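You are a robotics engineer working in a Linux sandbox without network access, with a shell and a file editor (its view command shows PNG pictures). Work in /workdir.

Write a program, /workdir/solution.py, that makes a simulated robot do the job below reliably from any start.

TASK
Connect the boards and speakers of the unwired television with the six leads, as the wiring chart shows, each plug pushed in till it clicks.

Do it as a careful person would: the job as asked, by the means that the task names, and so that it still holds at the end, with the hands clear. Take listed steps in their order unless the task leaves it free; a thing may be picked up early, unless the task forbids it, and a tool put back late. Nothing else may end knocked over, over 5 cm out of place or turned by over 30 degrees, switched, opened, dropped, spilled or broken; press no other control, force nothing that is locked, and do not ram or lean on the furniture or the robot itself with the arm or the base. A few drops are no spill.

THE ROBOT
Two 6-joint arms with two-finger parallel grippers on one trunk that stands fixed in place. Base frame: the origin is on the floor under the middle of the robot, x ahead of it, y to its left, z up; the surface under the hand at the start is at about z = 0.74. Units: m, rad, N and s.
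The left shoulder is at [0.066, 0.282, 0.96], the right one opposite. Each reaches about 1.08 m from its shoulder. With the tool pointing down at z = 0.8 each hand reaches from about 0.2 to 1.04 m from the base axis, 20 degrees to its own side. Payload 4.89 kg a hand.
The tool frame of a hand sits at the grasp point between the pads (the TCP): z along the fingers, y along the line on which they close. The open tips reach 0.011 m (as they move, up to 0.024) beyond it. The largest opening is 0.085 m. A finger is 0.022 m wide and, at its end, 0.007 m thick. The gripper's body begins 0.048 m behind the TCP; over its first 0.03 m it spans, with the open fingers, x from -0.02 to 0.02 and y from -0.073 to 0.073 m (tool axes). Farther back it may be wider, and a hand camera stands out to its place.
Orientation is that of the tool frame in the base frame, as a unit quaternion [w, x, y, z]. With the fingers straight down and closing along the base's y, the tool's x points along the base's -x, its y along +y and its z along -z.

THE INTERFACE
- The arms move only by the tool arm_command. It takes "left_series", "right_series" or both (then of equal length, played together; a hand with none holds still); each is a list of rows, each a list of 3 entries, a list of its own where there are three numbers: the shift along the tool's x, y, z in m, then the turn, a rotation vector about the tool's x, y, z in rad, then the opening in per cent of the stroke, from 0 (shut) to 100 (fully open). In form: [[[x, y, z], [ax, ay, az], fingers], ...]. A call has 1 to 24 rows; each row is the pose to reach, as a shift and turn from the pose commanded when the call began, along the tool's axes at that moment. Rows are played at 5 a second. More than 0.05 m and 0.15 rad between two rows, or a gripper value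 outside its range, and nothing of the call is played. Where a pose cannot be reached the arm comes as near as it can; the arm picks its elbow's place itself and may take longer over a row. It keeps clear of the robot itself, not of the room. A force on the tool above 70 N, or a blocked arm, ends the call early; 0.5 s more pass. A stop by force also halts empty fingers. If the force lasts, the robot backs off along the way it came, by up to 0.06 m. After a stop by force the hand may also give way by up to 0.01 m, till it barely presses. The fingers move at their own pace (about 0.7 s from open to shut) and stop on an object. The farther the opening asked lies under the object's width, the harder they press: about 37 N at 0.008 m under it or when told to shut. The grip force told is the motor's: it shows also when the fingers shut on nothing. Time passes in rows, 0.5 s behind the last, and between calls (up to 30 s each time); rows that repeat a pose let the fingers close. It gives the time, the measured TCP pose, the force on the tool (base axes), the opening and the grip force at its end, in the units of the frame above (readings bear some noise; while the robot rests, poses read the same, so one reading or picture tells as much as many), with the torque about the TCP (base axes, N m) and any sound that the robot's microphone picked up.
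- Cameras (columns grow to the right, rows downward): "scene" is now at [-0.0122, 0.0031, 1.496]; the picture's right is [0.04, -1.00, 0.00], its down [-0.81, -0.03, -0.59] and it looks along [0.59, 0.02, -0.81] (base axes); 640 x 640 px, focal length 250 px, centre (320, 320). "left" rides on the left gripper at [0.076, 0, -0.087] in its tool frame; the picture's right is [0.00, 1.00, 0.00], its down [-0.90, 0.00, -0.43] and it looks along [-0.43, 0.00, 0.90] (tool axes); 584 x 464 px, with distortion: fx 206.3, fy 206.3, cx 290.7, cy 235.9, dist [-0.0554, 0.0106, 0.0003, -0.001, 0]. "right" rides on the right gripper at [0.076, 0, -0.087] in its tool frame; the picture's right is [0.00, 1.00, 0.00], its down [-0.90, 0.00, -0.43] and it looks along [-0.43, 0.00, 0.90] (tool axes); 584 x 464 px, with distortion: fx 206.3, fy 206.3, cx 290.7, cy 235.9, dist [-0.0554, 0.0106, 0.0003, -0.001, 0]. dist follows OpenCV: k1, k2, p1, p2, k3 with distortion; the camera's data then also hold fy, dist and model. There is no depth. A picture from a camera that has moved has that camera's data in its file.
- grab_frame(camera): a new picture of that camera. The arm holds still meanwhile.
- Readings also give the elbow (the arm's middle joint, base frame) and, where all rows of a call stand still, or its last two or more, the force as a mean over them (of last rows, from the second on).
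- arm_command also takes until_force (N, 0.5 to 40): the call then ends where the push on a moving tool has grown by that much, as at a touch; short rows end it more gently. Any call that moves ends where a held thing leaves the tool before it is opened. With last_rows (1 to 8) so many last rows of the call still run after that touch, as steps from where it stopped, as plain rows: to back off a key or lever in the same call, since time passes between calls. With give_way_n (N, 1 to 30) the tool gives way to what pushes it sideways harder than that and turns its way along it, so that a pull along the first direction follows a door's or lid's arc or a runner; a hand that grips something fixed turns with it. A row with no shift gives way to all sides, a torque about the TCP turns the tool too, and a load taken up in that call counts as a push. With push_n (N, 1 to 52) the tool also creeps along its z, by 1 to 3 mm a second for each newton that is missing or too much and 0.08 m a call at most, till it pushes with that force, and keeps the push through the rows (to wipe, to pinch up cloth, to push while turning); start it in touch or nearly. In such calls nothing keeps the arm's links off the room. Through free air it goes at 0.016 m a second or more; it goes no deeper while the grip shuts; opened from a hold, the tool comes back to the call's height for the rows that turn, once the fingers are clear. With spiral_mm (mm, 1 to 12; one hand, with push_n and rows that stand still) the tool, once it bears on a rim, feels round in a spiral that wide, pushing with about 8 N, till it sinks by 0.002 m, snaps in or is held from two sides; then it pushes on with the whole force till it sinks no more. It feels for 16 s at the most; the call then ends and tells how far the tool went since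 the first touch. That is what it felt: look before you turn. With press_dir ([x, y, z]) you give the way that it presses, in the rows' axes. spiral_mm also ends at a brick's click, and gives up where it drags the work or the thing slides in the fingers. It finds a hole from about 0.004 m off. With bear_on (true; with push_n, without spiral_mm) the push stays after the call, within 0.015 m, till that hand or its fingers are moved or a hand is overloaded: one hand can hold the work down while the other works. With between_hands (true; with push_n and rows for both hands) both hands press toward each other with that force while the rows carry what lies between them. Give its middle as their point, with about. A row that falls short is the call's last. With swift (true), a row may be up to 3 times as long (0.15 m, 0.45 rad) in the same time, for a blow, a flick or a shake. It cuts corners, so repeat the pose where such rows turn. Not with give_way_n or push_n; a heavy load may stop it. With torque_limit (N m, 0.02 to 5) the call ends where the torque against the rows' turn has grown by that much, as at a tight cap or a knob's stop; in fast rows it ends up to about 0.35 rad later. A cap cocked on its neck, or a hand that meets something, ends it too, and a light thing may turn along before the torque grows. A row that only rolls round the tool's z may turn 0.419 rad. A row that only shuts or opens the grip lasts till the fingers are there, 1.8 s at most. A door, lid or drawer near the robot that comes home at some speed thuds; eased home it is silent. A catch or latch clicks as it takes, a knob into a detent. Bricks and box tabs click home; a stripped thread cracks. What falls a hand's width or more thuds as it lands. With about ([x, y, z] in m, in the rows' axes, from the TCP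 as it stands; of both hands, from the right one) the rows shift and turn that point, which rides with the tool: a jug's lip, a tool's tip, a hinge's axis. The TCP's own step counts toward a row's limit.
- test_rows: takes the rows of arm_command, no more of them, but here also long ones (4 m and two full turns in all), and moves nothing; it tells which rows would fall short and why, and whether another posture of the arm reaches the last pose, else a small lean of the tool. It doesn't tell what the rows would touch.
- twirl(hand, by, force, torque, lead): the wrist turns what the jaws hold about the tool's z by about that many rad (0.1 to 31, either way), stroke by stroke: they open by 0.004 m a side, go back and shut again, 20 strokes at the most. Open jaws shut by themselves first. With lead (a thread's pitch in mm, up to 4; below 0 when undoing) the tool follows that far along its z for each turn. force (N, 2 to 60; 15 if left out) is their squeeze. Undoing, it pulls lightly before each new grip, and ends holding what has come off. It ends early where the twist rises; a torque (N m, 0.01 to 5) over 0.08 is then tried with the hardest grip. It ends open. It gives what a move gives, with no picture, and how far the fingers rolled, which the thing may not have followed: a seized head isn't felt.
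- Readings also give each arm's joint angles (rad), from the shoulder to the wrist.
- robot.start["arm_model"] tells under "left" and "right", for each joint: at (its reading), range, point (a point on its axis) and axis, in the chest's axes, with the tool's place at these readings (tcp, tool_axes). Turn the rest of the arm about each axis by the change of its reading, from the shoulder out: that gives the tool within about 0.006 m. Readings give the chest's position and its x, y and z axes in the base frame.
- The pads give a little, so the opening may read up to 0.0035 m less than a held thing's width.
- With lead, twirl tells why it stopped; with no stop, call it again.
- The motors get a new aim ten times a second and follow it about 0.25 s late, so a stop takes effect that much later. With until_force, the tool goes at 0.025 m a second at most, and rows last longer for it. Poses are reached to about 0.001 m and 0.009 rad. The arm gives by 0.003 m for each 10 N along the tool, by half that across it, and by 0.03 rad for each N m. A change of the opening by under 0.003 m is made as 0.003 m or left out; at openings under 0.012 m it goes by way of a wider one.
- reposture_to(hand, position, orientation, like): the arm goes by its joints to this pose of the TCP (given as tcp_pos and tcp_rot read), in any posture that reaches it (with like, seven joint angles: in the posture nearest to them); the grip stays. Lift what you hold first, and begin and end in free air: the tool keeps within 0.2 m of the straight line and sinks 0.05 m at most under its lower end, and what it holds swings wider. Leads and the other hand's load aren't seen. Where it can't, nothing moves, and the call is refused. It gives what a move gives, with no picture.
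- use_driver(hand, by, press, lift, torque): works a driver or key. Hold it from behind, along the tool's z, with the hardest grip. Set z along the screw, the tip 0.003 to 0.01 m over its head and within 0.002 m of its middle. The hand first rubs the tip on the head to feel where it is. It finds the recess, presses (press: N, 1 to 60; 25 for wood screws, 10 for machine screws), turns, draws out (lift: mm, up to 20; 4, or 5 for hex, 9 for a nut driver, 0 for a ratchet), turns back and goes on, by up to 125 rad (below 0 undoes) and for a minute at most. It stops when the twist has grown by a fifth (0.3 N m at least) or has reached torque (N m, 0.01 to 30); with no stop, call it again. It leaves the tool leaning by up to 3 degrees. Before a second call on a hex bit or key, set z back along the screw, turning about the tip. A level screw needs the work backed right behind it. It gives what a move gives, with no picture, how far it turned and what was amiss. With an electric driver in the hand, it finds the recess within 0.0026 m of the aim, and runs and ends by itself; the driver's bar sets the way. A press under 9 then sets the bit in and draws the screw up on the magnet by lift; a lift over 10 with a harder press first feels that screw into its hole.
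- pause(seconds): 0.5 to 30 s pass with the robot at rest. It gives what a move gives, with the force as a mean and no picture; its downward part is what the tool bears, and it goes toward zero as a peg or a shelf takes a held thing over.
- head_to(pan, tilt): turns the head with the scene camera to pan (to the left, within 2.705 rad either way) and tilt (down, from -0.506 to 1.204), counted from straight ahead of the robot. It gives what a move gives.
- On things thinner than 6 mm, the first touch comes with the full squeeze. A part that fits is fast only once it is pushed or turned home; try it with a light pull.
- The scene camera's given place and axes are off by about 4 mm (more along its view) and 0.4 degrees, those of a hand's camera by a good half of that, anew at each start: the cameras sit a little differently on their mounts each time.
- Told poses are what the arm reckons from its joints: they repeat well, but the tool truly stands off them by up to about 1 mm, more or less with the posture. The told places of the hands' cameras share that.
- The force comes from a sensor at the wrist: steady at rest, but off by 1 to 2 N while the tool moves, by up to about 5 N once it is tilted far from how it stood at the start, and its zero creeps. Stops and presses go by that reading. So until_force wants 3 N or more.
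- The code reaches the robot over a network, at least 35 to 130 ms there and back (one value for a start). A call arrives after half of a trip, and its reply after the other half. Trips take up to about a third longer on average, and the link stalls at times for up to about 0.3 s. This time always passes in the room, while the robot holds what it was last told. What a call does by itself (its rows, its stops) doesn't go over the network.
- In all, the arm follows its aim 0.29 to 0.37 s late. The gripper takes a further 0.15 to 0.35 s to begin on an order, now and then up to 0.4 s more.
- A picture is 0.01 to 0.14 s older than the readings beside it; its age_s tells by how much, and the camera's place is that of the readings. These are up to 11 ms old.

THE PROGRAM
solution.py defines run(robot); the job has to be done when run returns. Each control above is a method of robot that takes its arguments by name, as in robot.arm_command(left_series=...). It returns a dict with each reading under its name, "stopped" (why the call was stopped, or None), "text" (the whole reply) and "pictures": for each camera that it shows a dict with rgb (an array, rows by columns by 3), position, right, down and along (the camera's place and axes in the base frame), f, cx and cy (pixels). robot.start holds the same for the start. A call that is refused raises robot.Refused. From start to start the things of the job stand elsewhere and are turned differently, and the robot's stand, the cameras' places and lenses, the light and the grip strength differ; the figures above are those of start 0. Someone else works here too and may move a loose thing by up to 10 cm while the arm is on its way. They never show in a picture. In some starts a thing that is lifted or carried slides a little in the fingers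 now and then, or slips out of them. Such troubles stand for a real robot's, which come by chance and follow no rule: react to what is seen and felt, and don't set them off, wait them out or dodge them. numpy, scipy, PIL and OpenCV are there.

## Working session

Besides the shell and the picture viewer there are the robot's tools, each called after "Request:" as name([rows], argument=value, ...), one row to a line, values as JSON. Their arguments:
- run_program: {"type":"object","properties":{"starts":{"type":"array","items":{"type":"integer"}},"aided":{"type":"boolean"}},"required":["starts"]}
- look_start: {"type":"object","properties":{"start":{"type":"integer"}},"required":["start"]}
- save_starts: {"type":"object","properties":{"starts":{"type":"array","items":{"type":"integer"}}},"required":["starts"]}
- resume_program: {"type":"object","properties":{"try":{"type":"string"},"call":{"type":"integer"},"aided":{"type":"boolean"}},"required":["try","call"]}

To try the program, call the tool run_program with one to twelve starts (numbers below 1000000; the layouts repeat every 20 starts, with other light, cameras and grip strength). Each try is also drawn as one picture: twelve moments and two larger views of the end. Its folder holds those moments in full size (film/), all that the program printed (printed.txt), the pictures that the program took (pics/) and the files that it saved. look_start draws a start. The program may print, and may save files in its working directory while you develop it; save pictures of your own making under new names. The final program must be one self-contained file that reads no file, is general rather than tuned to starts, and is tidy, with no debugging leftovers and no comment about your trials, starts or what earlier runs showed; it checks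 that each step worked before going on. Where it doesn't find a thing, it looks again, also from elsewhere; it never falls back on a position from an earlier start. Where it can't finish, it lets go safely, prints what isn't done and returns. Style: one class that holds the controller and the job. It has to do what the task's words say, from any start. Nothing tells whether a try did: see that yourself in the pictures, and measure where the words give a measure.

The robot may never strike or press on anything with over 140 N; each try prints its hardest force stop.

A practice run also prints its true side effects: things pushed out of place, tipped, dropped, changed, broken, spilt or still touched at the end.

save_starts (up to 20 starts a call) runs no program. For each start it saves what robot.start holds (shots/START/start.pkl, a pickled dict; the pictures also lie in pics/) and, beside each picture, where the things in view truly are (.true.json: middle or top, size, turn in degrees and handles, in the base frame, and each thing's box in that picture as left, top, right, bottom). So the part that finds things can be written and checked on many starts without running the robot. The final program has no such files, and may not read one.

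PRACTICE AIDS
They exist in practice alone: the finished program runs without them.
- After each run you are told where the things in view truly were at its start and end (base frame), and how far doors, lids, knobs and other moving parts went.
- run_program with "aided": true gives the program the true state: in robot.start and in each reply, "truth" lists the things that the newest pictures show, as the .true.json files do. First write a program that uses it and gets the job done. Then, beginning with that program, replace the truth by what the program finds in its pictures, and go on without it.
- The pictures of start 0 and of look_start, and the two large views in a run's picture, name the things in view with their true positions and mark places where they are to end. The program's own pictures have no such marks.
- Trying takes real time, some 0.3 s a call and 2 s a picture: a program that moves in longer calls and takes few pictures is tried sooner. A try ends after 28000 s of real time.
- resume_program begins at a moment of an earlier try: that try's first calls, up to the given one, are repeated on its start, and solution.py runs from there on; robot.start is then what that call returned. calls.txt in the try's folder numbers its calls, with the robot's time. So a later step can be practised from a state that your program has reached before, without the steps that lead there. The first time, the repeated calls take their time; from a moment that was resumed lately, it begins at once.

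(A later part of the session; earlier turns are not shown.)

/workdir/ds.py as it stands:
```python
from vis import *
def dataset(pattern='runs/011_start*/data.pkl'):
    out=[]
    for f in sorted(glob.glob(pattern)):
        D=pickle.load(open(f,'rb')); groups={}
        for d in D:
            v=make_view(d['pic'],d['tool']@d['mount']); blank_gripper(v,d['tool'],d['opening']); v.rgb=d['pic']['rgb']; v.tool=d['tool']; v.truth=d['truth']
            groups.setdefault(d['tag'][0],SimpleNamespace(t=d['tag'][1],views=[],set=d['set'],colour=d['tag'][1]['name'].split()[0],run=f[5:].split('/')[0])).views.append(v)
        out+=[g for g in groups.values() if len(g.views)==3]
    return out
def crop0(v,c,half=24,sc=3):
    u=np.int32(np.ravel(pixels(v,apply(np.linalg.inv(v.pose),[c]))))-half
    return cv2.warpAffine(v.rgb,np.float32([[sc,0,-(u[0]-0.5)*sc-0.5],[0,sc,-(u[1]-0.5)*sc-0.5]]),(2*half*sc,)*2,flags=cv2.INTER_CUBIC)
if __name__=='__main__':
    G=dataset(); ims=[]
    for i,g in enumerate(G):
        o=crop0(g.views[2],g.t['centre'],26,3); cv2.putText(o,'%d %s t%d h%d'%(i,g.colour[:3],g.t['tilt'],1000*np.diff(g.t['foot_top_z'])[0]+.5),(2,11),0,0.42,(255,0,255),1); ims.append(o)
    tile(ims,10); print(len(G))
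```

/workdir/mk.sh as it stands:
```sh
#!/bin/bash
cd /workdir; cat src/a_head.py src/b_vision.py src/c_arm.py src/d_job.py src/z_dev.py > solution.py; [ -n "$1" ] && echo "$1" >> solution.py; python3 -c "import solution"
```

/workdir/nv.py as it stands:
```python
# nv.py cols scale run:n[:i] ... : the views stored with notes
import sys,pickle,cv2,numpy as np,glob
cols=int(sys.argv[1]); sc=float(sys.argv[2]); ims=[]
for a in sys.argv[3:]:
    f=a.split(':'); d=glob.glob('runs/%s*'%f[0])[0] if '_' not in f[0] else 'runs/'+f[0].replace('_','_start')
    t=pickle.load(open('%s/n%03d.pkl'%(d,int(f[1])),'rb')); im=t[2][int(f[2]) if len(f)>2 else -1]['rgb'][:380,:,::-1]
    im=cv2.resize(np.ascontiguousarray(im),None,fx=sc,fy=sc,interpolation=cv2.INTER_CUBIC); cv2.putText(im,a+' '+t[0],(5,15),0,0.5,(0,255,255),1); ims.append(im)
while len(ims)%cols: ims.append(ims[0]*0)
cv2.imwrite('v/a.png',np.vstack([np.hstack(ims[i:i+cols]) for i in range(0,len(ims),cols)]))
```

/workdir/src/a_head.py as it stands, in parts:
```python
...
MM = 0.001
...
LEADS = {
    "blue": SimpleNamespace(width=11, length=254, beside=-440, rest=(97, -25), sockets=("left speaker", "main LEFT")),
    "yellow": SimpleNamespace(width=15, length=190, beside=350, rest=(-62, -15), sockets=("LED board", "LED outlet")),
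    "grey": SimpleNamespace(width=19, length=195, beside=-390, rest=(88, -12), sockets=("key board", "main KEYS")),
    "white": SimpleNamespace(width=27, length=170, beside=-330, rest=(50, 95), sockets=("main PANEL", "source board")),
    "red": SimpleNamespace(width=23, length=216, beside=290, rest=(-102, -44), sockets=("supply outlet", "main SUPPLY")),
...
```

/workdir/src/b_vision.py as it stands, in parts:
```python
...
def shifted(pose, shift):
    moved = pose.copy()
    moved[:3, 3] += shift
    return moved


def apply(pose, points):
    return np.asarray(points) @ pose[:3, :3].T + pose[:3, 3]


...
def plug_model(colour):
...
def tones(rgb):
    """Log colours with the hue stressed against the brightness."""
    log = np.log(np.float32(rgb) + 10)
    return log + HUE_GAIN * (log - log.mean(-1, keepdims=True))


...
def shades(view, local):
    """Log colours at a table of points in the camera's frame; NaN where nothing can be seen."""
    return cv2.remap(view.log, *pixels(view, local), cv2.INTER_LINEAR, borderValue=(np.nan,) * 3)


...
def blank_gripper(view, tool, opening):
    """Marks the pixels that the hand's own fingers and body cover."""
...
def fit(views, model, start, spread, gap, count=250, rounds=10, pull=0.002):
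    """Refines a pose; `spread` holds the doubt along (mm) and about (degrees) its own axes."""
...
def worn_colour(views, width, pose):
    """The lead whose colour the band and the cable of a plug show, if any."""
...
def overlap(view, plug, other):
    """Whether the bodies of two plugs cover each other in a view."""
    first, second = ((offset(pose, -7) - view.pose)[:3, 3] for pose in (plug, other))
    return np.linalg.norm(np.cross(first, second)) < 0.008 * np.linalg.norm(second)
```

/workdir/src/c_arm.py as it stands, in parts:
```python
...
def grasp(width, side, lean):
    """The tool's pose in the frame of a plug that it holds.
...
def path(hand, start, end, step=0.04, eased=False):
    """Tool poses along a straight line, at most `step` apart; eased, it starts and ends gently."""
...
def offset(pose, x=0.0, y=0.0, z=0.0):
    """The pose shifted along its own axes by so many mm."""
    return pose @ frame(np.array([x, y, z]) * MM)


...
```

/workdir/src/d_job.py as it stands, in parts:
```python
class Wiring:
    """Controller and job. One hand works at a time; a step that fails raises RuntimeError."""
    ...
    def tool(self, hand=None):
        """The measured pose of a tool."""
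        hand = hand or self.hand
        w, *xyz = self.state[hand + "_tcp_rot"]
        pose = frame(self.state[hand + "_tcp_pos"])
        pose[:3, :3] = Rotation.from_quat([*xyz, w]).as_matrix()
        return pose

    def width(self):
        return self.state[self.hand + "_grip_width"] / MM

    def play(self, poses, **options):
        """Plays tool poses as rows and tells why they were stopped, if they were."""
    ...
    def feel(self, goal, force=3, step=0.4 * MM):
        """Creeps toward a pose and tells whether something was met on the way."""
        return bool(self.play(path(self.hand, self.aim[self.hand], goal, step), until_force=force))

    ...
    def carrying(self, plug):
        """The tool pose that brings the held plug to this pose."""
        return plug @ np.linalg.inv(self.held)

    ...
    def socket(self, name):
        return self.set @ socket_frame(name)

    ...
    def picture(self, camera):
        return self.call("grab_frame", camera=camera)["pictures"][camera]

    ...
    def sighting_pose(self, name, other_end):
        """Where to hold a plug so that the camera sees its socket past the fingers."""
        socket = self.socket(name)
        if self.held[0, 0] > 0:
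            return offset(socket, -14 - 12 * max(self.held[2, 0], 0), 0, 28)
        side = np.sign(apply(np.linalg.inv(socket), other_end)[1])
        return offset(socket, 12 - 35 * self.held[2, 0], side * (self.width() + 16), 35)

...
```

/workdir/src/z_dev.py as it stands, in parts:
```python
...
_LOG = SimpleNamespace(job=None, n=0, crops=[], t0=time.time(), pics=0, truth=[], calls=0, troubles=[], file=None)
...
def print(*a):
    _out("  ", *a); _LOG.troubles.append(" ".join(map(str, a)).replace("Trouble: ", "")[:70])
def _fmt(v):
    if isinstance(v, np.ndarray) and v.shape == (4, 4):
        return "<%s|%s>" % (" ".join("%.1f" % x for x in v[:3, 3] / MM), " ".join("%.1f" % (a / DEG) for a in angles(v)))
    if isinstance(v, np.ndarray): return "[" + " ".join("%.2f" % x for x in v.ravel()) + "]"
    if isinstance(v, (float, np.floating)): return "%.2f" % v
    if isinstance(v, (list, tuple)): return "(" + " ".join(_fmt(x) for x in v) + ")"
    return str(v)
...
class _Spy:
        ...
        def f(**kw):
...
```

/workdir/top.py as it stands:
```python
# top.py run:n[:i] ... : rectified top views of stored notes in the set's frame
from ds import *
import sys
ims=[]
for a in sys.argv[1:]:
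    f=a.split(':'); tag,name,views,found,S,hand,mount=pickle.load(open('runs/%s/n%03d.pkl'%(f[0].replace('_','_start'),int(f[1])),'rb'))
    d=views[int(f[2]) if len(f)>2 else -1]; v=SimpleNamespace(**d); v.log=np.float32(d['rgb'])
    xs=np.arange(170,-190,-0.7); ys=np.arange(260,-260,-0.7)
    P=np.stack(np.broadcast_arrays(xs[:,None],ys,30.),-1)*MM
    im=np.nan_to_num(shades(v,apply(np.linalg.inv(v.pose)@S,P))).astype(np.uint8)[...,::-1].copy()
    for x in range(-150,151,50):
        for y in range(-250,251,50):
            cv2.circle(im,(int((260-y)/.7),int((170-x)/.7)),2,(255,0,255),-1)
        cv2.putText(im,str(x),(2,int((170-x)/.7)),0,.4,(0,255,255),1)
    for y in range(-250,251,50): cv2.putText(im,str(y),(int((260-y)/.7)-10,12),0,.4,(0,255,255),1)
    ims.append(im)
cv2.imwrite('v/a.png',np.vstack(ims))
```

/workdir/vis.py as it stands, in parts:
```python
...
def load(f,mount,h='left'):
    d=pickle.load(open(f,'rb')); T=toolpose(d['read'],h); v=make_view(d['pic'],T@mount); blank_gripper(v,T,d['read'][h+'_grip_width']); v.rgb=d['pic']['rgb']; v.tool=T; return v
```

View /workdir/v/a.png

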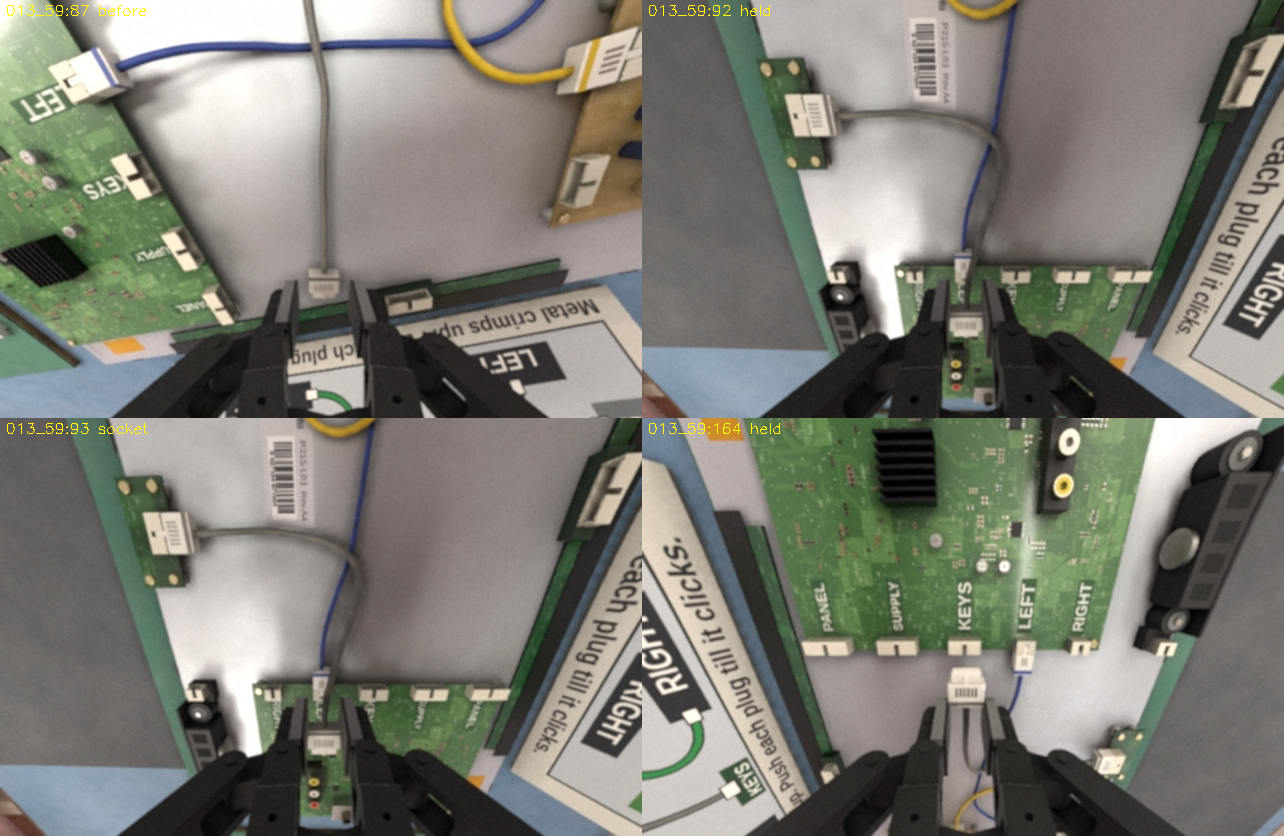

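```bash
cd /workdir; for s in 41 42 59 24 28 29 32 33; do echo -n "$s: "; grep -E " held |left the tool; the commanded pose is now the \[" runs/013_start$s/log.txt | sed -E 's/^[0-9]+ c([0-9]+) t[0-9]+ (.) held (...)[a-z]* p[0-9]+ \((-?[0-9.]+)\) <(\S+) .*>( TRUE)?/\3\4:\5/; s/.*left the tool.*/OUT/' | tr '\n' ' '; echo; done; python3 brief.py 013_33 | grep -B2 -A2 "left the tool" | cut -c1-200;  grep -A3 -B8 "left the tool; the commanded pose is now the \[" runs/013_start33/log.txt | cut -c1-150
```

```text
41: blu0.21:-1.1(0,-1,1 p1) blu0.20:0.5(-1,-0,1 p1) yel0.27:1.6(-1,0,0 p0) yel0.13:-0.4(1,0,0 p0) gre0.09:1.5(-1,0,0 p-4) gre0.20:4.2(0,0,1 p0) whi0.16:0.6(-1,-0,-0 p-1) whi0.16:0.3(-2,-0,0 p7) whi0.20:-1.1(-2,-1,1 p13) whi0.15:0.6(-1,-0,-2 p0) whi0.04:-1.1(1,0,-2 p-1) red0.28:0.6(-1,0,-1 p0) red0.30:0.1(-0,-0,1 p-3) red0.25:-0.3(0,0,1 p-10) red0.24:0.2(-0,-0,1 p3) red0.27:-0.1(-0,-1,2 p-4) red0.29:-0.1(-1,-1,2 p-4) 
42: blu0.12:3.8(-4,0,-2 p-5) blu0.18:0.2(-1,0,1 p0) yel0.24:0.8(-1,-1,0 p0) yel0.11:-0.6(0,0,0 p0) gre0.19:0.5(-1,0,1 p-2) gre0.20:-1.7(1,0,1 p0) whi0.29:-1.6(1,0,1 p-2) whi0.26:-1.9(1,-0,1 p-9) whi0.23:-1.2(0,0,-0 p5) 
59: blu0.13:0.2(-1,0,1 p-2) blu0.24:1.0(-1,0,1 p0) yel0.15:1.8(-1,-1,1 p-5) yel0.10:-0.2(1,1,-1 p-4) gre0.18:1.1(-1,0,-0 p-3) gre-0.03:-1.3(10,0,0 p0) gre0.09:4.7(1,0,5 p-32) gre-0.02:4.2(-3,3,1 p-19) gre0.11:-4.4(3,1,-1 p-10) gre0.01:-6.0(5,0,-0 p-18) gre0.15:-3.4(2,0,-1 p-4) gre0.21:-0.3(-0,-0,2 p1) gre-0.10:0.7(8,0,0 p0) gre0.05:4.6(1,0,6 p-33) gre0.22:0.9(-2,-0,-1 p2) OUT OUT whi0.16:0.2(-1,0,0 p-1) whi0.10:-0.5(1,0,-1 p2) red0.21:0.5(-1,0,0 p0) red0.28:0.4(-0,-0,2 p-2) gre0.19:2.0 gre0.19:0.9 
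24: blu0.21:1.6(-0,0,-0 p-1) blu0.26:0.3(-0,-1,1 p0) yel0.24:0.9(-2,1,-0 p0) yel0.15:-1.3(-0,1,1 p0) gre0.27:1.3(0,-0,-0 p0) gre0.21:-0.8(0,-1,0 p0) whi0.29:0.3(-1,-1,1 p0) whi0.20:-1.0(-0,0,0 p0) red0.25:1.0(-1,0,0 p-1) red0.26:-0.4(-0,1,2 p6) red0.30:-0.8(0,1,2 p-1) red0.26:0.3(-1,-1,-0 p-1) gre0.26:0.8(-0,-1,0 p0) gre0.22:-0.5(-0,-1,0 p4) 
28: blu0.20:0.8(-2,0,-0 p-3) blu0.15:1.5(-0,0,1 p0) yel0.20:1.3(-1,-0,1 p0) yel0.06:-0.9(0,1,0 p0) gre0.19:1.1(-1,-1,0 p-3) gre0.22:2.3(-1,0,0 p0) whi0.20:1.2(-1,-0,1 p0) whi0.16:1.3(-1,0,1 p0) red0.18:0.7(-1,1,0 p-5) red0.27:-0.6(-0,0,1 p3) gre0.17:0.9 gre0.21:-0.8 
29: blu0.25:-0.6(-0,0,-1 p5) blu0.28:-1.3(1,0,-0 p4) yel0.23:0.2(0,0,-2 p0) yel0.12:0.9(-0,-0,-2 p0) gre0.27:-0.1(-1,0,-2 p0) gre0.18:0.0(-0,-0,-2 p0) whi0.27:-0.3(0,0,-2 p1) whi0.25:0.6(-1,-0,-1 p0) red0.27:0.1(-1,-0,-3 p0) red0.30:-0.9(2,0,-0 p-3) gre0.23:0.5(-1,1,-3 p6) gre0.25:0.5(1,0,-2 p1) 
32: blu0.26:0.2(-1,-0,1 p-2) blu0.21:2.4(-3,0,-1 p5) yel0.27:3.2(-1,-1,0 p-1) yel0.15:0.0(1,0,1 p0) gre0.31:0.8(-0,-0,1 p0) gre0.22:-1.3(1,1,0 p-4) whi0.23:0.1(-1,0,1 p0) whi0.29:-0.3(1,-0,1 p0) red0.20:-0.1(-1,-0,1 p-9) red0.23:-2.0(4,-1,7 p-6) red0.28:0.1(-0,0,1 p3) red0.31:-0.4(-0,-0,1 p-4) gre0.22:-0.1(-2,-1,0 p0) gre0.21:2.5(-1,0,0 p-2) 
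33: blu0.22:0.9(-2,0,0 p0) blu0.21:2.8(-2,0,-1 p5) yel0.25:-0.2(-1,-0,1 p0) yel0.10:-0.8(1,0,1 p0) gre0.19:0.8(-0,0,1 p0) gre0.21:0.2(-1,-0,0 p0) OUT OUT whi0.18:0.3(-0,-0,1 p-3) whi0.28:1.3(-0,0,1 p-2) red0.29:1.6(-1,-0,1 p0) red0.25:0.1(-0,-0,1 p-3) gre0.26:1.8(-1,-0,1 p0) gre0.24:0.4 
69 c166 R grey [0.32] R+0 {0.23 104,-12,26,-13 T-0,-0,1 p0} tch1.3 w19 held0.21(0.2 T-1,-0,0 p0)  KEYS0.45(0.4,1.0) roof6.7 1:10!
81 c190 R white [0.55] R+0 {0.52 -86,-337,11,-176 T-1,-0,1 p0} tch1.6 w27
  ! c202 stopped in row 8 (right hand): the held thing left the tool; the commanded pose is now the []
  Trouble: stopped in row 8 (right hand): the held thing left the tool; the commanded pose is now the measured one
88 c206 R white [0.25] R+0 {0.40 -86,-337,11,-177 T-0,0,1 p0} tch0.9 w27 held0.18(0.3 T-0,-0,1 p-3) PANEL0.45(0.1,0.1) roof6.0 -0:12!
101 c237 R white [0.54] L+0 {0.40 52,116,25,108 T1,-1,3 p0} tch2.7 w27 held0.28(1.3 T-0,0,1 p-2) board0.42(-0.5,1.2) roof5.9 -1:14!
80 c185 t441 R push 4.50 [0.74 -0.04 -0.03] [10.50 -0.67 0.20] True
81 c190 t448 R candidates white p30 ((0.55 <-86.1 -337.1 12.5|-176.7 -0.0 0.0>) (0.34 <-77.1 -336.4 12.5|6.6 -0.0 0.0>) (0.31 <-76.3 -336.9 12.5|1.7 -
82 c192 t453 R plug white p31 ((0.51 <-85.9 -337.3 10.7|-176.0 -0.0 0.0>)) TRUE(-1,-0,1 p0)
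83 c192 t453 R grasp right 1 0 False
84 c194 t460 R before white p32 ((0.52 <-85.9 -337.3 10.7|-176.0 -0.0 0.0>))
85 c194 t460 R plug white p32 ((0.52 <-85.9 -337.2 10.6|-176.1 -0.0 0.0>)) TRUE(-1,-0,1 p0)
86 c197 t469 R touch 1.62
87 c199 t471 R width 26.90
   ! c202 stopped in row 8 (right hand): the held thing left the tool; the commanded pose is now the []
   Trouble: stopped in row 8 (right hand): the held thing left the tool; the commanded pose is now the measured one
88 c206 t482 R candidates white p33 ((0.25 <-86.3 -336.9 12.5|-175.4 -0.0 0.0>) (0.20 <-65.1 -325.6 12.5|1.1 -0.0 0.0>) (0.20 <-74.8 -335.2 12.5|-179.
89 c208 t486 R plug white p34 ((0.35 <-86.5 -337.2 10.0|-176.3 -0.0 0.0>)) TRUE(-0,1,2 p0)
```

```bash
cd /workdir; python3 brief.py 013_42 | cut -c1-330 | tail -n +9 | head -14; for s in 24 28 32; do python3 brief.py 013_$s | grep -E "red|==|Trouble" | cut -c1-220 | head -11; done; python3 brief.py 013_29 013_33 | grep " red"| cut -c1-200
```

```text
76 c191 R grey [0.31] L--15 {0.27 104,-15,27,-15 T-1,-1,1 p0} tch0.9 w19 held0.20(-1.7 T1,0,1 p0)  KEYS0.39(-1.4,-0.1) roof7.4 -1:9
88 c220 R white [0.46] R+0STAGE {0.52 -115,-315,11,-180 T-1,-1,1 p0} tch1.1 w27
96 c246 R white [0.52] R-40 {0.38 -266,-184,4,-90 T-0,-0,1 p0} tch0.2 w27 held0.29(-1.6 T1,0,1 p-2) PANEL0.34(0.3,0.7) roof6.3 -3:14 -3:15 held0.26(-1.9 T1,-0,1 p-9) PANEL0.33(0.0,-0.1) roof5.3 -3:15 -2:13 held0.23(-1.2 T0,0,-0 p5) PANEL0.30(0.7,-0.4) roof7.8 -3:14 -2:15
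  Trouble: the white plug did not click into the main PANEL socket
122 c308 set <845.0 30.3 740.0|-0.0 -0.0 0.0> med 0.25
124 c310 R white [0.41] {0.30 99,-52,27,-72 T1,-0,1 p0}
  Trouble: the white plug is out of reach
126 c314 R white [0.36][0.40][0.19] {0.13 29,123,35,0 } {0.10 8,63,45,-8,5,0 }
131 c333 R white [0.12][0.42] {0.12 16,-50,38,-1,-11,0 } {0.13 12,5,25,12 }
135 c341 R white [0.35] {0.11 16,-50,38,-2,-7,0 }
137 c347 R white [0.16][0.19] {0.05 -101,-164,57,-12 } {0.13 -5,-193,35,86,10,0 }
141 c360 L white [0.24] {0.14 22,125,12,12,4,0 } {0.09 34,86,24,42,-5,0 }
144 c369 R white [0.21] {0.18 79,-250,17,-91,-10,0 } {0.18 86,-250,17,-89 }
147 c379 R white [0.38] {0.25 -4,112,28,136 T-0,-0,0 p0} {0.13 -103,119,32,-89,-13,0 }
== 013_24
106 c233 L red [0.44] L+0 {0.40 -124,292,11,-180 T1,1,1 p0} tch1.3 w23 held0.25(1.0 T-1,0,0 p-1) utlet0.41(0.8,-1.8) roof7.2 1:12!
119 c264 L red [0.43] L+0 {0.34 -80,-54,28,-148,5,0 T0,-0,1 p6} tch9.3
  Trouble: something is in the fingers' way at the red plug
125 c273 L red [0.07][0.35][0.30][0.18][0.14][0.19][0.15][0.20][0.10][0.11][0.29][0.08][0.03][0.09][0.07][0.08]
  Trouble: no loose red plug was found
141 c305 L red [0.25] L+0 {0.29 -80,-53,28,-148,7,0 T1,-0,1 p6} tch10.0
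  Trouble: something is in the fingers' way at the red plug
147 c315 L red [0.33] L+0 {0.30 62,125,37,90,-6,0 T-1,0,1 p0} w23
174 c376 L red [0.43] L+0 {0.35 -86,-48,28,-149,4,0 T1,-0,1 p4} tch0.7 w23 held0.26(0.3 T-1,-1,-0 p-1) UPPLY0.44(1.0,0.6) roof7.1 1:9!
== 013_28
105 c248 L red [0.34] L+0 {0.35 -126,290,12,-179 T0,0,0 p0} tch0.2 w23 held0.18(0.7 T-1,1,0 p-5) utlet0.35(0.3,-0.4) roof6.4 -0:11!
118 c280 L red [0.40] L+0 {0.31 -80,-53,27,-148,6,0 T-0,0,2 p5} tch9.3
  Trouble: something is in the fingers' way at the red plug
124 c288 L red [0.06][0.30][0.13][0.15][0.12][0.19][0.14][0.18][0.09][0.12][0.10][0.08][0.11][0.07][0.08][0.07]
  Trouble: no loose red plug was found
140 c320 L red [0.06][0.28] L+0 {0.29 -80,-54,28,-148 T-0,-0,1 p5} tch-0.0 w23 held0.27(-0.6 T-0,0,1 p3) UPPLY0.39(1.1,0.4) roof6.8 -0:12!
== 013_32
105 c231 L red [0.46] L+0 {0.42 -125,290,12,179 T-1,-1,0 p0} tch0.6 w23 held0.20(-0.1 T-1,-0,1 p-9) utlet0.46(1.7,-2.1) roof5.9 -0:13!
118 c262 L red [0.42] L+0 {0.32 -80,-54,27,-148,7,0 T-1,1,1 p6} tch8.7
  Trouble: something is in the fingers' way at the red plug
124 c271 L red [0.28][0.34][0.24][0.18][0.10][0.23][0.17][0.22][0.13][0.11][0.10][0.10][0.05][0.10][0.13][0.06]
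  Trouble: no loose red plug was found
140 c303 L red [0.33] L+0 {0.32 -80,-56,28,-148,1,1 T-2,-0,1 p6} tch11.6
  Trouble: something is in the fingers' way at the red plug
146 c311 L red [0.25] L+0 {0.27 62,123,31,90,-7,0 T2,-1,6 p-8} tch-0.4 w23
  Trouble: the red plug missed the roof of the supply outlet socket
165 c359 L red [0.37] L+0 {0.28 71,106,27,61,6,0 T-0,-1,1 p10} tch0.5 w23 held0.28(0.1 T-0,0,1 p3) utlet0.46(-0.4,0.1) roof7.2 -2:17 -0:15 held0.31(-0.4 T-0,-0,1 p-4) utlet0.47(3.1,0.6) roof6.0 -1:12!
97 c231 L red [0.47] L+0 {0.41 -128,289,16,-180 T-0,0,-4 p0} w23 held0.27(0.1 T-1,-0,-3 p0) utlet0.44(-2.0,0.5) roof10.2 -1:14 1:12!
110 c264 L red [0.44] L+0 {0.37 -80,-51,29,-148,8,0 T1,1,-1 p6} w23 held0.30(-0.9 T2,0,-0 p-3) UPPLY0.49(-1.1,0.2) roof7.5 -0:10!
113 c264 L red [0.36] L+0 {0.39 -127,289,10,-179 T0,-0,2 p0} tch2.3 w23 held0.29(1.6 T-1,-0,1 p0) utlet0.47(0.3,0.4) roof6.8 0:10!
126 c296 L red [0.42] L+0 {0.30 -80,-53,26,-148,8,0 T0,0,2 p5} tch1.1 w23 held0.25(0.1 T-0,-0,1 p-3) UPPLY0.45(2.0,0.9) roof5.9 -1:12!
```

```bash
cd /workdir; python3 top.py 013_24:119 013_41:140; cp v/a.png v/b.png; python3 nv.py 2 1.0 013_41:108 013_41:123 013_42:104 013_24:122
```

```text
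Traceback (most recent call last):
  File "/workdir/nv.py", line 6, in <module>
    t=pickle.load(open('%s/n%03d.pkl'%(d,int(f[1])),'rb')); im=t[2][int(f[2]) if len(f)>2 else -1]['rgb'][:380,:,::-1]
                  ~~~~^^^^^^^^^^^^^^^^^^^^^^^^^^^^^^^^^^^
FileNotFoundError: [Errno 2] No such file or directory: 'runs/013_start42/n104.pkl'
```

View /workdir/v/b.png

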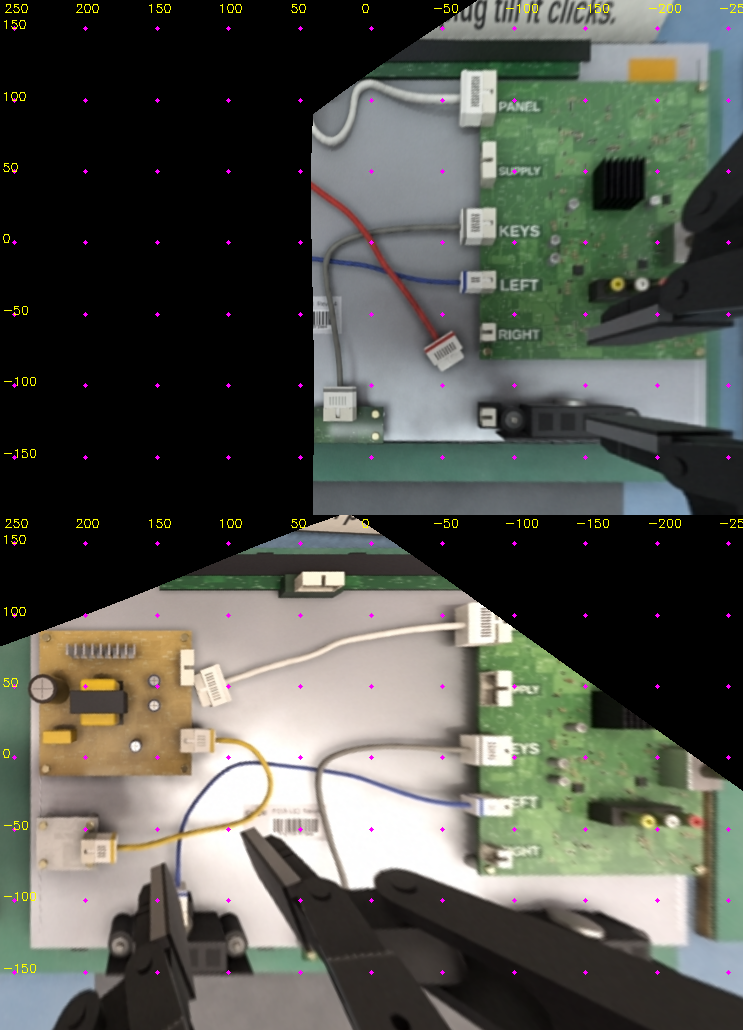

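View /workdir/v/a.png

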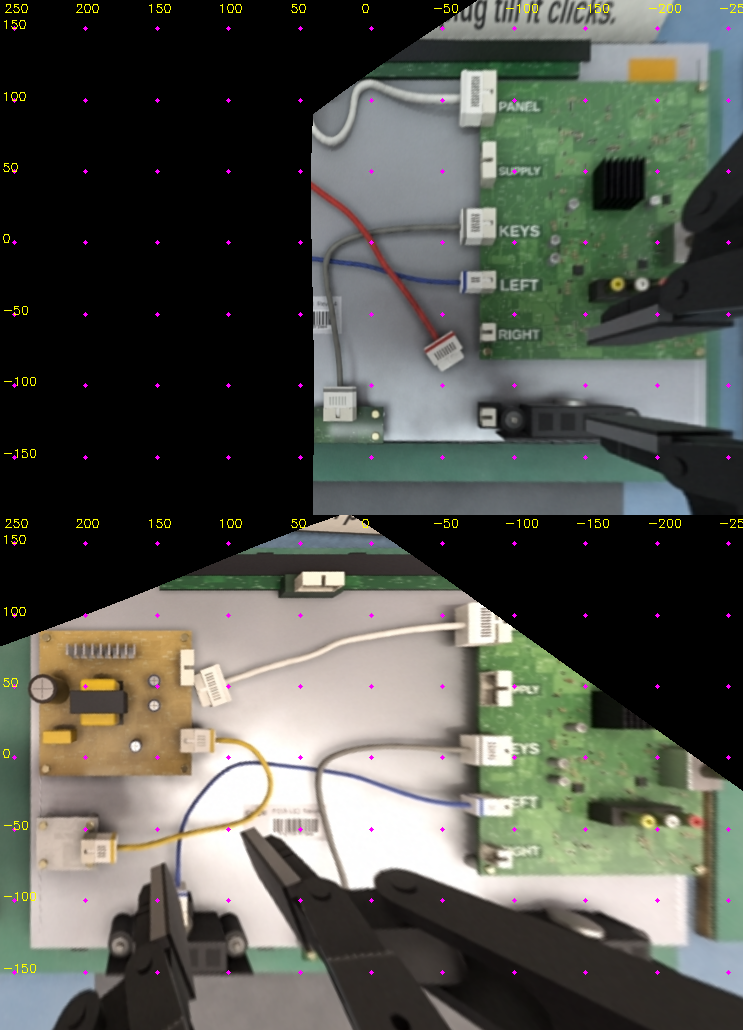

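```bash
cd /workdir; python3 - <<'E'
import pickle,numpy as np
t=pickle.load(open('runs/013_start59/n088.pkl','rb'))
open('diag.txt','w').write('''
def run(robot):
    job=_LOG.job=Wiring(_Spy(robot)); job.hand='left'; job.opening['left']=0; job.set=np.array(%r); job.mount['left']=np.array(%r)
    job.held=np.linalg.inv(grasp(19,-1,0)); plug=job.tool()@job.held; tool=job.tool()
    def rep(tag):
        job.picture('left'); P=job.tool()@job.held
        T=[t for t in _LOG.truth if t["name"]=="grey lead plug" and np.linalg.norm(t["centre"]-P[:3,3])<0.04]
        builtins.print(tag,_fmt(np.linalg.inv(job.set)@P),[(_fmt(apply(np.linalg.inv(P),t["centre"])/MM+(4.1,0,0)),90-t["tilt"]) for t in T],'F',_fmt(np.array(job.state['left_force'])@P[:3,:3]),'w',job.width(),job.state['left_finger_force'])
    rep('gripped')
    for rise, back in ((0.012, 0), (0.03, 0.004)):
        job.feel(shifted(tool, (0, 0, rise) - back * plug[:3, 0]), force=10, step=3 * MM); rep('lift')
    poses=path('left',job.aim['left'],job.carrying(shifted(job.sighting_pose('main KEYS',job.socket('key board')[:3,3]),(0,0,.015))),0.012)
    for k in range(0,len(poses),3):
        job.play(poses[k:k+3]); rep('swing')
    builtins.print(job.state['text'][:900])
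'''%(t[4].round(6).tolist(),t[6].round(6).tolist()))
E
./mk.sh "$(cat diag.txt)"
```

```text
(no output)
```

Request:
resume_program(try="013_start59", call=231, aided=true)

```text
start 59: the program ran to its end; ended at 598 s after 15 calls; force stops 0; side effects: leads key b is still touched; picture: runs/014_start59/film.png
truly, at the start (base frame, m): white lead middle [0.84, -0.205, 0.751]; white lead plug middle [0.746, -0.202, 0.752], turned -1.0 degrees; white lead plug middle [0.934, -0.208, 0.752], turned 177.0 degrees; red lead middle [0.84, 0.42, 0.751]; red lead plug middle [0.723, 0.42, 0.752], turned 0.0 degrees; red lead plug middle [0.957, 0.42, 0.752], turned -180.0 degrees; yellow lead middle [0.84, 0.48, 0.751]; yellow lead plug middle [0.736, 0.48, 0.752], turned 5.0 degrees; yellow lead plug middle [0.944, 0.48, 0.752], turned 175.0 degrees; grey lead middle [0.838, -0.265, 0.751]; grey lead plug middle [0.732, -0.262, 0.752], turned -4.0 degrees; grey lead plug middle [0.945, -0.268, 0.752], turned 180.0 degrees; blue lead middle [0.837, -0.32, 0.75]; blue lead plug middle [0.7, -0.316, 0.752], turned -8.0 degrees; blue lead plug middle [0.973, -0.324, 0.752], turned 178.0 degrees; green lead middle [0.84, 0.54, 0.751]
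truly, at the end (base frame, m): white lead middle [0.84, -0.205, 0.751]; white lead plug middle [0.746, -0.202, 0.752], turned -1.0 degrees; yellow lead middle [0.815, 0.236, 0.771]; grey lead middle [0.808, 0.118, 0.794]; grey lead plug middle [0.736, 0.15, 0.778], turned -178.0 degrees; grey lead plug middle [0.817, 0.038, 0.827], turned -12.0 degrees; blue lead middle [0.82, 0.185, 0.77]; blue lead plug middle [0.816, 0.059, 0.778], turned 79.0 degrees; unwired television middle [0.85, 0.13, 0.773], turned -90.0 degrees; wiring board middle [0.84, 0.22, 0.744], turned -90.0 degrees; wiring chart middle [1.124, 0.141, 0.873], turned -90.0 degrees; lead board middle [0.838, -0.26, 0.744], turned -92.0 degrees
gripped <95.9 -11.0 28.4|-14.4 0.2 -0.3> [('[8.55 -0.03 -0.37]', 0)] F [-0.72 -0.39 -0.70] w 18.8 38.0
lift <93.2 -10.5 39.9|-14.4 0.2 -0.3> [('[9.33 -0.25 0.13]', 0)] F [-1.21 0.32 -1.10] w 18.8 37.3
lift <91.3 -9.7 58.2|-14.4 0.2 -0.3> [('[9.18 -0.08 -0.17]', 0)] F [-0.66 0.56 -0.40] w 18.8 37.6
swing <68.9 -26.8 64.5|-29.7 0.3 -0.1> [('[8.90 0.17 0.57]', 0)] F [-0.81 0.23 -0.70] w 18.8 37.6
swing <45.1 -42.8 69.8|-44.7 0.3 0.0> [('[8.47 -0.14 0.24]', 0)] F [-1.06 -0.20 -1.00] w 18.8 37.4
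swing <21.2 -58.0 75.5|-59.6 0.2 0.0> [('[8.95 0.52 0.51]', 0)] F [-0.92 -0.39 -0.80] w 18.8 38.0
swing <-3.4 -73.3 82.0|-74.9 0.3 -0.0> [('[8.87 0.18 0.04]', 0)] F [-0.47 -0.60 -0.60] w 18.8 37.9
swing <-28.2 -87.3 87.2|-90.1 0.1 0.1> [('[8.63 0.17 -0.21]', 0)] F [0.10 -0.80 -0.80] w 18.8 37.3
clock: 598.1
left_tcp_pos: [0.8168, 0.0559, 0.8478]
left_tcp_rot: [0.0, 0.707, 0.707, 0.001]
left_force: [-0.8, -0.1, -0.8]
left_wrist_torque: [-0.01, -0.15, 0.0]
left_grip_width: 0.0188
left_finger_force: 37.3
left_joint angles: [0.29, 0.977, 0.0, 0.873, 1.852, 1.574, -1.281]
left_elbow: [0.3959, 0.313, 1.1981]
right_tcp_pos: [0.4497, -0.6196, 1.0206]
right_tcp_rot: [-0.003, 0.001, 1.0, 0.0]
right_force: [0.2, -0.3, 0.2]
right_wrist_torque: [0.03, 0.03, -0.02]
right_grip_width: 0.0853
right_finger_force: 0.0
right_joint angles: [-0.782, -0.131, 0.0, 2.009, 1.873, 1.576, -0.78]
right_elbow: [0.0249, -0.3761, 1.381]
left joints allow a turn about the tool's z of: [1.745, -4.189]
chest position: [0.0, 0.0001, 0.9602]
chest axes: [[1.0, 0.0, 0.0], [0.0, 1.0, 0.0], [0.0, 0.0, 1.0]]
head pan, tilt: [0.122, 0.799]
```

```bash
cd /workdir; sed -n '/^108 /,/^110 /p;/^125 /,/^127 /p' runs/013_start41/log.txt | cut -c1-260; python3 nv.py 3 0.72 013_41:126:0 013_41:126:1 013_41:126:2 013_41:108 013_41:109:1 013_41:129:1
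```

```text
108 c281 t682 L candidates white p41 ((0.25 <9.8 21.3 27.5|17.5 -0.0 0.0>) (0.22 <-10.0 94.9 27.5|-156.7 -0.0 0.0>) (0.20 <63.0 134.0 27.5|-89.6 -0.0 0.0>) (0.19 <108.8 41.1 27.5|178.0 -0.0 0.0>))
109 c283 t686 L plug white p42 ((0.13 <-9.2 92.5 20.7|-160.9 13.3 -0.1>))
110 c285 t691 L plug white p43 ((0.10 <18.0 123.0 35.6|178.5 -17.6 -0.1>))
125 c323 t780 L candidates white p62 ((0.34 <47.8 115.5 27.5|113.1 -0.0 0.0>) (0.34 <47.8 115.5 27.5|113.1 -0.0 0.0>) (0.25 <10.9 21.0 27.5|25.9 -0.0 0.0>) (0.23 <8.9 26.4 27.5|30.0 -0.0 0.0>))
126 c327 t788 L plug white p64 ((0.18 <47.7 115.5 28.0|112.4 -0.0 0.0>)) TRUE(0,0,-0 p0)
127 c331 t797 L plug white p66 ((0.16 <8.8 21.5 24.1|21.3 -5.7 -0.0>))
```

View /workdir/v/a.png

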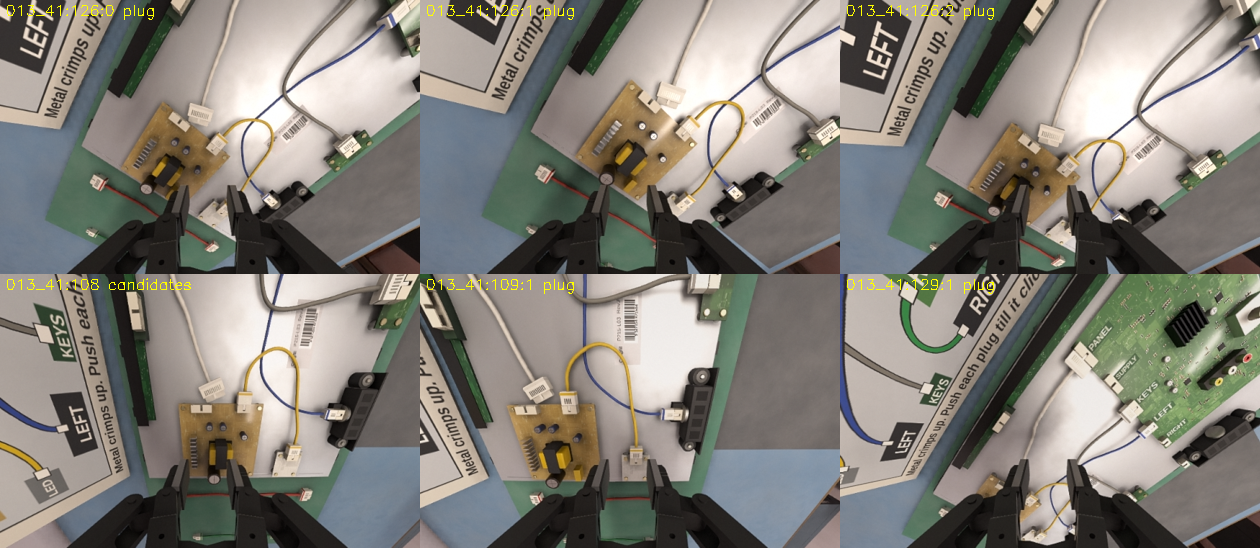

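```bash
cd /workdir; ls runs/013_start41/pics | head -8; cat > cs.py <<'E'
# candidate views with the true loose plugs (from the next accepted plug note)
from vis import *
import re
def load_views(views):
    vs=[]
    for d in views:
        v=SimpleNamespace(**d); v.log=tones(cv2.GaussianBlur(np.float32(d['rgb']),(0,0),0.5)); blank_gripper(v,d['tool'],d['opening']); vs.append(v)
    return vs
def notes(pattern='runs/01[23]_start*'):
    for r in sorted(glob.glob(pattern)):
        for l in open(r+'/log.txt'):
            m=re.match(r'(\d+) c\d+ t\d+ \w (\w+) (\w+)',l)
            if m and int(m[1])<300: yield r,int(m[1]),m[2],m[3],l
def get(r,n): return pickle.load(open('%s/n%03d.pkl'%(r,n),'rb'))
def true_of(l):
    m=re.search(r'TRUE\((\S+),(\S+),(\S+) p(\S+)\)',l); return np.array(m.groups(),float) if m else None
if __name__=='__main__':
    N=list(notes()); import collections; C=collections.defaultdict(list)
    for (r,n,tag,c,l),prev in zip(N[1:],N):
        if tag=='plug' and prev[2]!='before':
            t=true_of(l); s=float(re.search(r'\(\((\S+)',l)[1]); C[c,t is not None and np.abs(t[:2]).max()<4].append(s)
    for k in sorted(C): v=np.sort(C[k]); print(k,len(v),v[:6] if k[1] else v[-8:])
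E
python3 cs.py
```

```text
000_left.json
000_left.png
000_right.json
000_right.png
000_scene.json
000_scene.png
004_right.json
004_right.png
('blue', np.True_) 33 [0.25 0.26 0.27 0.28 0.29 0.31]
('green', False) 3 [0.31 0.33 0.34]
('green', np.True_) 22 [0.23 0.23 0.26 0.28 0.3  0.31]
('grey', False) 1 [0.06]
('grey', np.True_) 37 [0.13 0.17 0.18 0.21 0.23 0.24]
('red', False) 2 [0.07 0.09]
('red', np.True_) 54 [0.08 0.11 0.12 0.13 0.15 0.2 ]
('white', False) 61 [0.18 0.18 0.19 0.19 0.2  0.2  0.21 0.22]
('white', np.True_) 42 [0.18 0.23 0.25 0.25 0.27 0.28]
('yellow', np.True_) 28 [0.31 0.35 0.35 0.36 0.36 0.38]
```

```bash
cd /workdir; cat > t21.py <<'E'
from cs import *
def crimp(views,w,pose):
    h=w/2; ys=np.linspace(4.6-h,h-4.6,15); xs=np.linspace(-7,-3,15)
    L=[[(x,y,4.5) for y in ys] for x in(-5,-1,-9.5)]+[[(x,y,4.5) for x in xs] for y in(1.9-h,h-1.9)]
    S=np.array([shades(v,apply(np.linalg.inv(v.pose)@pose,np.array(L)*MM)).mean(-1) for v in views])
    m=S.mean(2); return np.nanmean(m[:,1:].min(1)-m[:,0]), np.nanmean(S[:,1:].reshape(len(views),-1).std(1))
N=list(notes()); out={}
for (r,n,tag,c,l),prev in zip(N[1:],N):
    if tag=='plug' and prev[2]!='before':
        t=true_of(l); ok=t is not None and np.abs(t[:2]).max()<4
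        _,name,views,found,S,hand,mount=get(r,n); vs=load_views(views)
        out.setdefault((c,bool(ok)),[]).append((*crimp(vs,LEADS[c].width,found[0][1]),found[0][0]))
for k in sorted(out):
    v=sorted(out[k]); print(k,' '.join('%.0f/%.0f/%.0f'%tuple(100*np.array(x)) for x in (v[:9] if k[1] else v[-12:])))
E
OMP_NUM_THREADS=1 python3 t21.py 2>/dev/null
```

```text
('blue', True) 7/0/33 8/1/31 10/1/26 10/1/27 10/1/39 11/1/37 12/1/25 12/1/33 13/1/42
('green', False) 7/1/31 17/1/34 23/2/33
('green', True) 1/1/28 4/1/23 11/1/31 12/1/32 13/0/36 15/1/37 16/3/23 16/2/26 18/1/39
('grey', False) 1/43/6
('grey', True) -1/3/13 1/1/28 3/1/33 6/0/36 6/2/18 7/2/17 7/1/36 10/2/38 13/2/21
('red', False) -0/6/9 4/14/7
('red', True) -26/26/12 -18/24/11 -15/20/15 -10/20/8 -8/18/13 0/0/27 1/4/20 1/0/27 1/1/34
('white', False) 16/17/20 16/21/11 17/23/10 18/19/12 19/55/18 20/19/10 20/18/17 22/13/22 23/34/14 24/26/13 26/22/13 30/30/13
('white', True) 1/0/35 5/2/18 6/1/41 7/1/40 7/0/27 8/1/45 10/3/34 11/8/25 11/2/29
('yellow', True) 2/2/35 7/1/40 12/1/31 13/1/41 14/2/35 15/1/45 16/1/36 16/1/40 17/2/38
```

```bash
cd /workdir; cat > t22.py <<'E'
from cs import *
from multiprocessing import Pool
def rough(v,w,pose):
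    h=w/2; ys=np.linspace(2-h,h-2,12); xs=np.linspace(-9,-1.5,12)
    L=[[(x,y,4.5) for y in ys] for x in(-1.2,-9.3)]+[[(x,y,4.5) for x in xs] for y in(2-h,h-2)]
    return shades(v,apply(np.linalg.inv(v.pose)@pose,np.array(L)*MM)).mean(-1).std()
N=list(notes()); jobs=[]; seg=[]
for r,n,tag,c,l in N:
    if tag=='width' or (seg and seg[0][0]!=r):
        T=[(x[3],get(x[0],x[1])[3][0][1]) for x in seg if x[2]=='plug' and true_of(x[4]) is not None and np.abs(true_of(x[4])[:2]).max()<3 and float(re.search(r'\(\((\S+)',x[4])[1])>.16]
        jobs+=[(x[0],x[1],x[3],[p for cc,p in T if cc==x[3]]) for x in seg if x[2]=='candidates' and any(cc==x[3] for cc,p in T)]; seg=[]
    else: seg.append((r,n,tag,c,l))
def one(j):
    r,n,c,T=j; _,name,views,found,S,hand,mount=get(r,n); v=load_views(views)[0]; out=[]
    for s,p in found:
        ok=any(overlap(v,p,t) and p[:3,0]@t[:3,0]>.95 for t in T)
        if s>.13: out.append((c,bool(ok),s,rough(v,LEADS[c].width,p),worn_colour([v],LEADS[c].width,p)==c))
    return out
if __name__=='__main__':
    with Pool(2) as p: R=sum(p.map(one,jobs),[])
    for c in LEADS:
        t=np.sort([x[3] for x in R if x[0]==c and x[1]]); f=np.sort([x[3] for x in R if x[0]==c and not x[1] and x[4]])
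        print(c,'true',len(t),np.round(100*t[-8:]),'false',len(f),np.round(100*f[:16]))
E
OMP_NUM_THREADS=1 python3 t22.py 2>/dev/null
```

```text
blue true 49 [2. 2. 2. 2. 2. 2. 2. 3.] false 4 [1. 1. 4. 4.]
yellow true 59 [2. 2. 2. 2. 2. 2. 2. 2.] false 3 [ 2. 10. 24.]
grey true 58 [ 3.  3.  3.  3.  3.  4.  4. 13.] false 21 [ 2.  3.  3.  3.  3.  3.  4.  4.  9.  9. 10. 12. 12. 14. 28. 31.]
white true 76 [ 3.  3.  3.  4.  5. 12. 13. 36.] false 103 [ 2.  2.  3.  4.  4.  5.  5.  5.  7.  9. 13. 13. 14. 14. 15. 15.]
red true 111 [ 4.  5.  6.  7.  8.  8. 27. 28.] false 8 [ 2.  4.  4.  4.  8.  8.  9. 14.]
green true 37 [2. 2. 2. 2. 2. 3. 3. 3.] false 0 []
```

```bash
cd /workdir; cat > t23.py <<'E'
from cs import *
from multiprocessing import Pool
J=[(r,n,c,l) for r,n,tag,c,l in notes() if tag=='held' and true_of(l) is not None]
def one(j):
    r,n,c,l=j; _,name,views,found,S,hand,mount=get(r,n); vs=[]
    for d in views:
        v=SimpleNamespace(**d); v.log=tones(cv2.GaussianBlur(np.float32(d['rgb']),(0,0),0.5)); blank_gripper(v,np.eye(4),d['opening']); vs.append(v)
    dx=float(re.search(r'\) <(\S+)',l)[1]); nom=offset(found[0][1],-dx); t=true_of(l); m=plug_model(c)
    F=[fit(vs,m,offset(nom,x),(1.5,.5,0,0,0,0),2.2*MM,rounds=6) for x in (-4,0,4,8)]; s,P=max(F,key=lambda e:e[0])
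    return r[5:].replace('start',''),n,c,int(np.sign(nom[0,0])),round(dx+t[0]),round((np.linalg.inv(nom)@P)[0,3]/MM,1),round(s,2),round(F[1][0],2),t[2:]
if __name__=='__main__':
    with Pool(2) as p: R=p.map(one,J)
    print(len(R))
    for x in R:
        if abs(x[4])>2 or abs(x[5])>2.5: print(*x)
    for sd in(1,-1):
        e=np.array([x[5]-x[4] for x in R if x[3]==sd and abs(x[4])<3]); print(sd,np.percentile(e,[2,16,50,84,98]), 'true',np.percentile([x[4] for x in R if x[3]==sd],[2,16,50,84,98]),'score',np.percentile([x[6] for x in R if x[3]==sd],[0,2,16,50]))
E
OMP_NUM_THREADS=1 python3 t23.py 2>/dev/null
```

```text
178
013_28 76 grey 1 1 2.6 0.21 0.2 [0. 0.]
013_32 39 yellow 1 2 3.5 0.26 0.24 [ 0. -1.]
013_32 232 green 1 2 2.6 0.25 0.21 [ 0. -2.]
013_33 26 blue 1 1 3.0 0.23 0.21 [-1.  5.]
013_41 83 grey -1 4 4.1 0.13 0.11 [1. 0.]
013_41 160 white 1 -3 -1.1 0.22 0.22 [ 1. 13.]
013_42 21 blue 1 0 3.8 0.15 0.1 [-2. -5.]
013_59 92 grey -1 9 7.8 0.14 -0.06 [0. 0.]
013_59 98 grey -1 6 4.7 0.1 -0.07 [  5. -32.]
013_59 108 grey -1 1 3.6 -0.01 -0.02 [  1. -19.]
013_59 118 grey -1 -1 -4.3 0.1 0.1 [ -1. -10.]
013_59 124 grey -1 -1 -6.3 0.04 -0.15 [ -0. -18.]
013_59 130 grey -1 -1 -3.5 0.14 0.13 [-1. -4.]
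013_59 164 grey 1 9 9.3 0.29 -0.04 [0. 0.]
013_59 170 grey 1 6 4.7 0.07 -0.12 [  6. -33.]
1 [-1.436  0.012  0.9    1.5    2.372] true [-2. -1.  0.  1.  2.] score [0.07  0.112 0.196 0.255]
-1 [-3.78  -1.4   -0.7    0.3    1.156] true [-2.   -1.    0.    1.    6.54] score [-0.01    0.031   0.1112  0.155 ]
```

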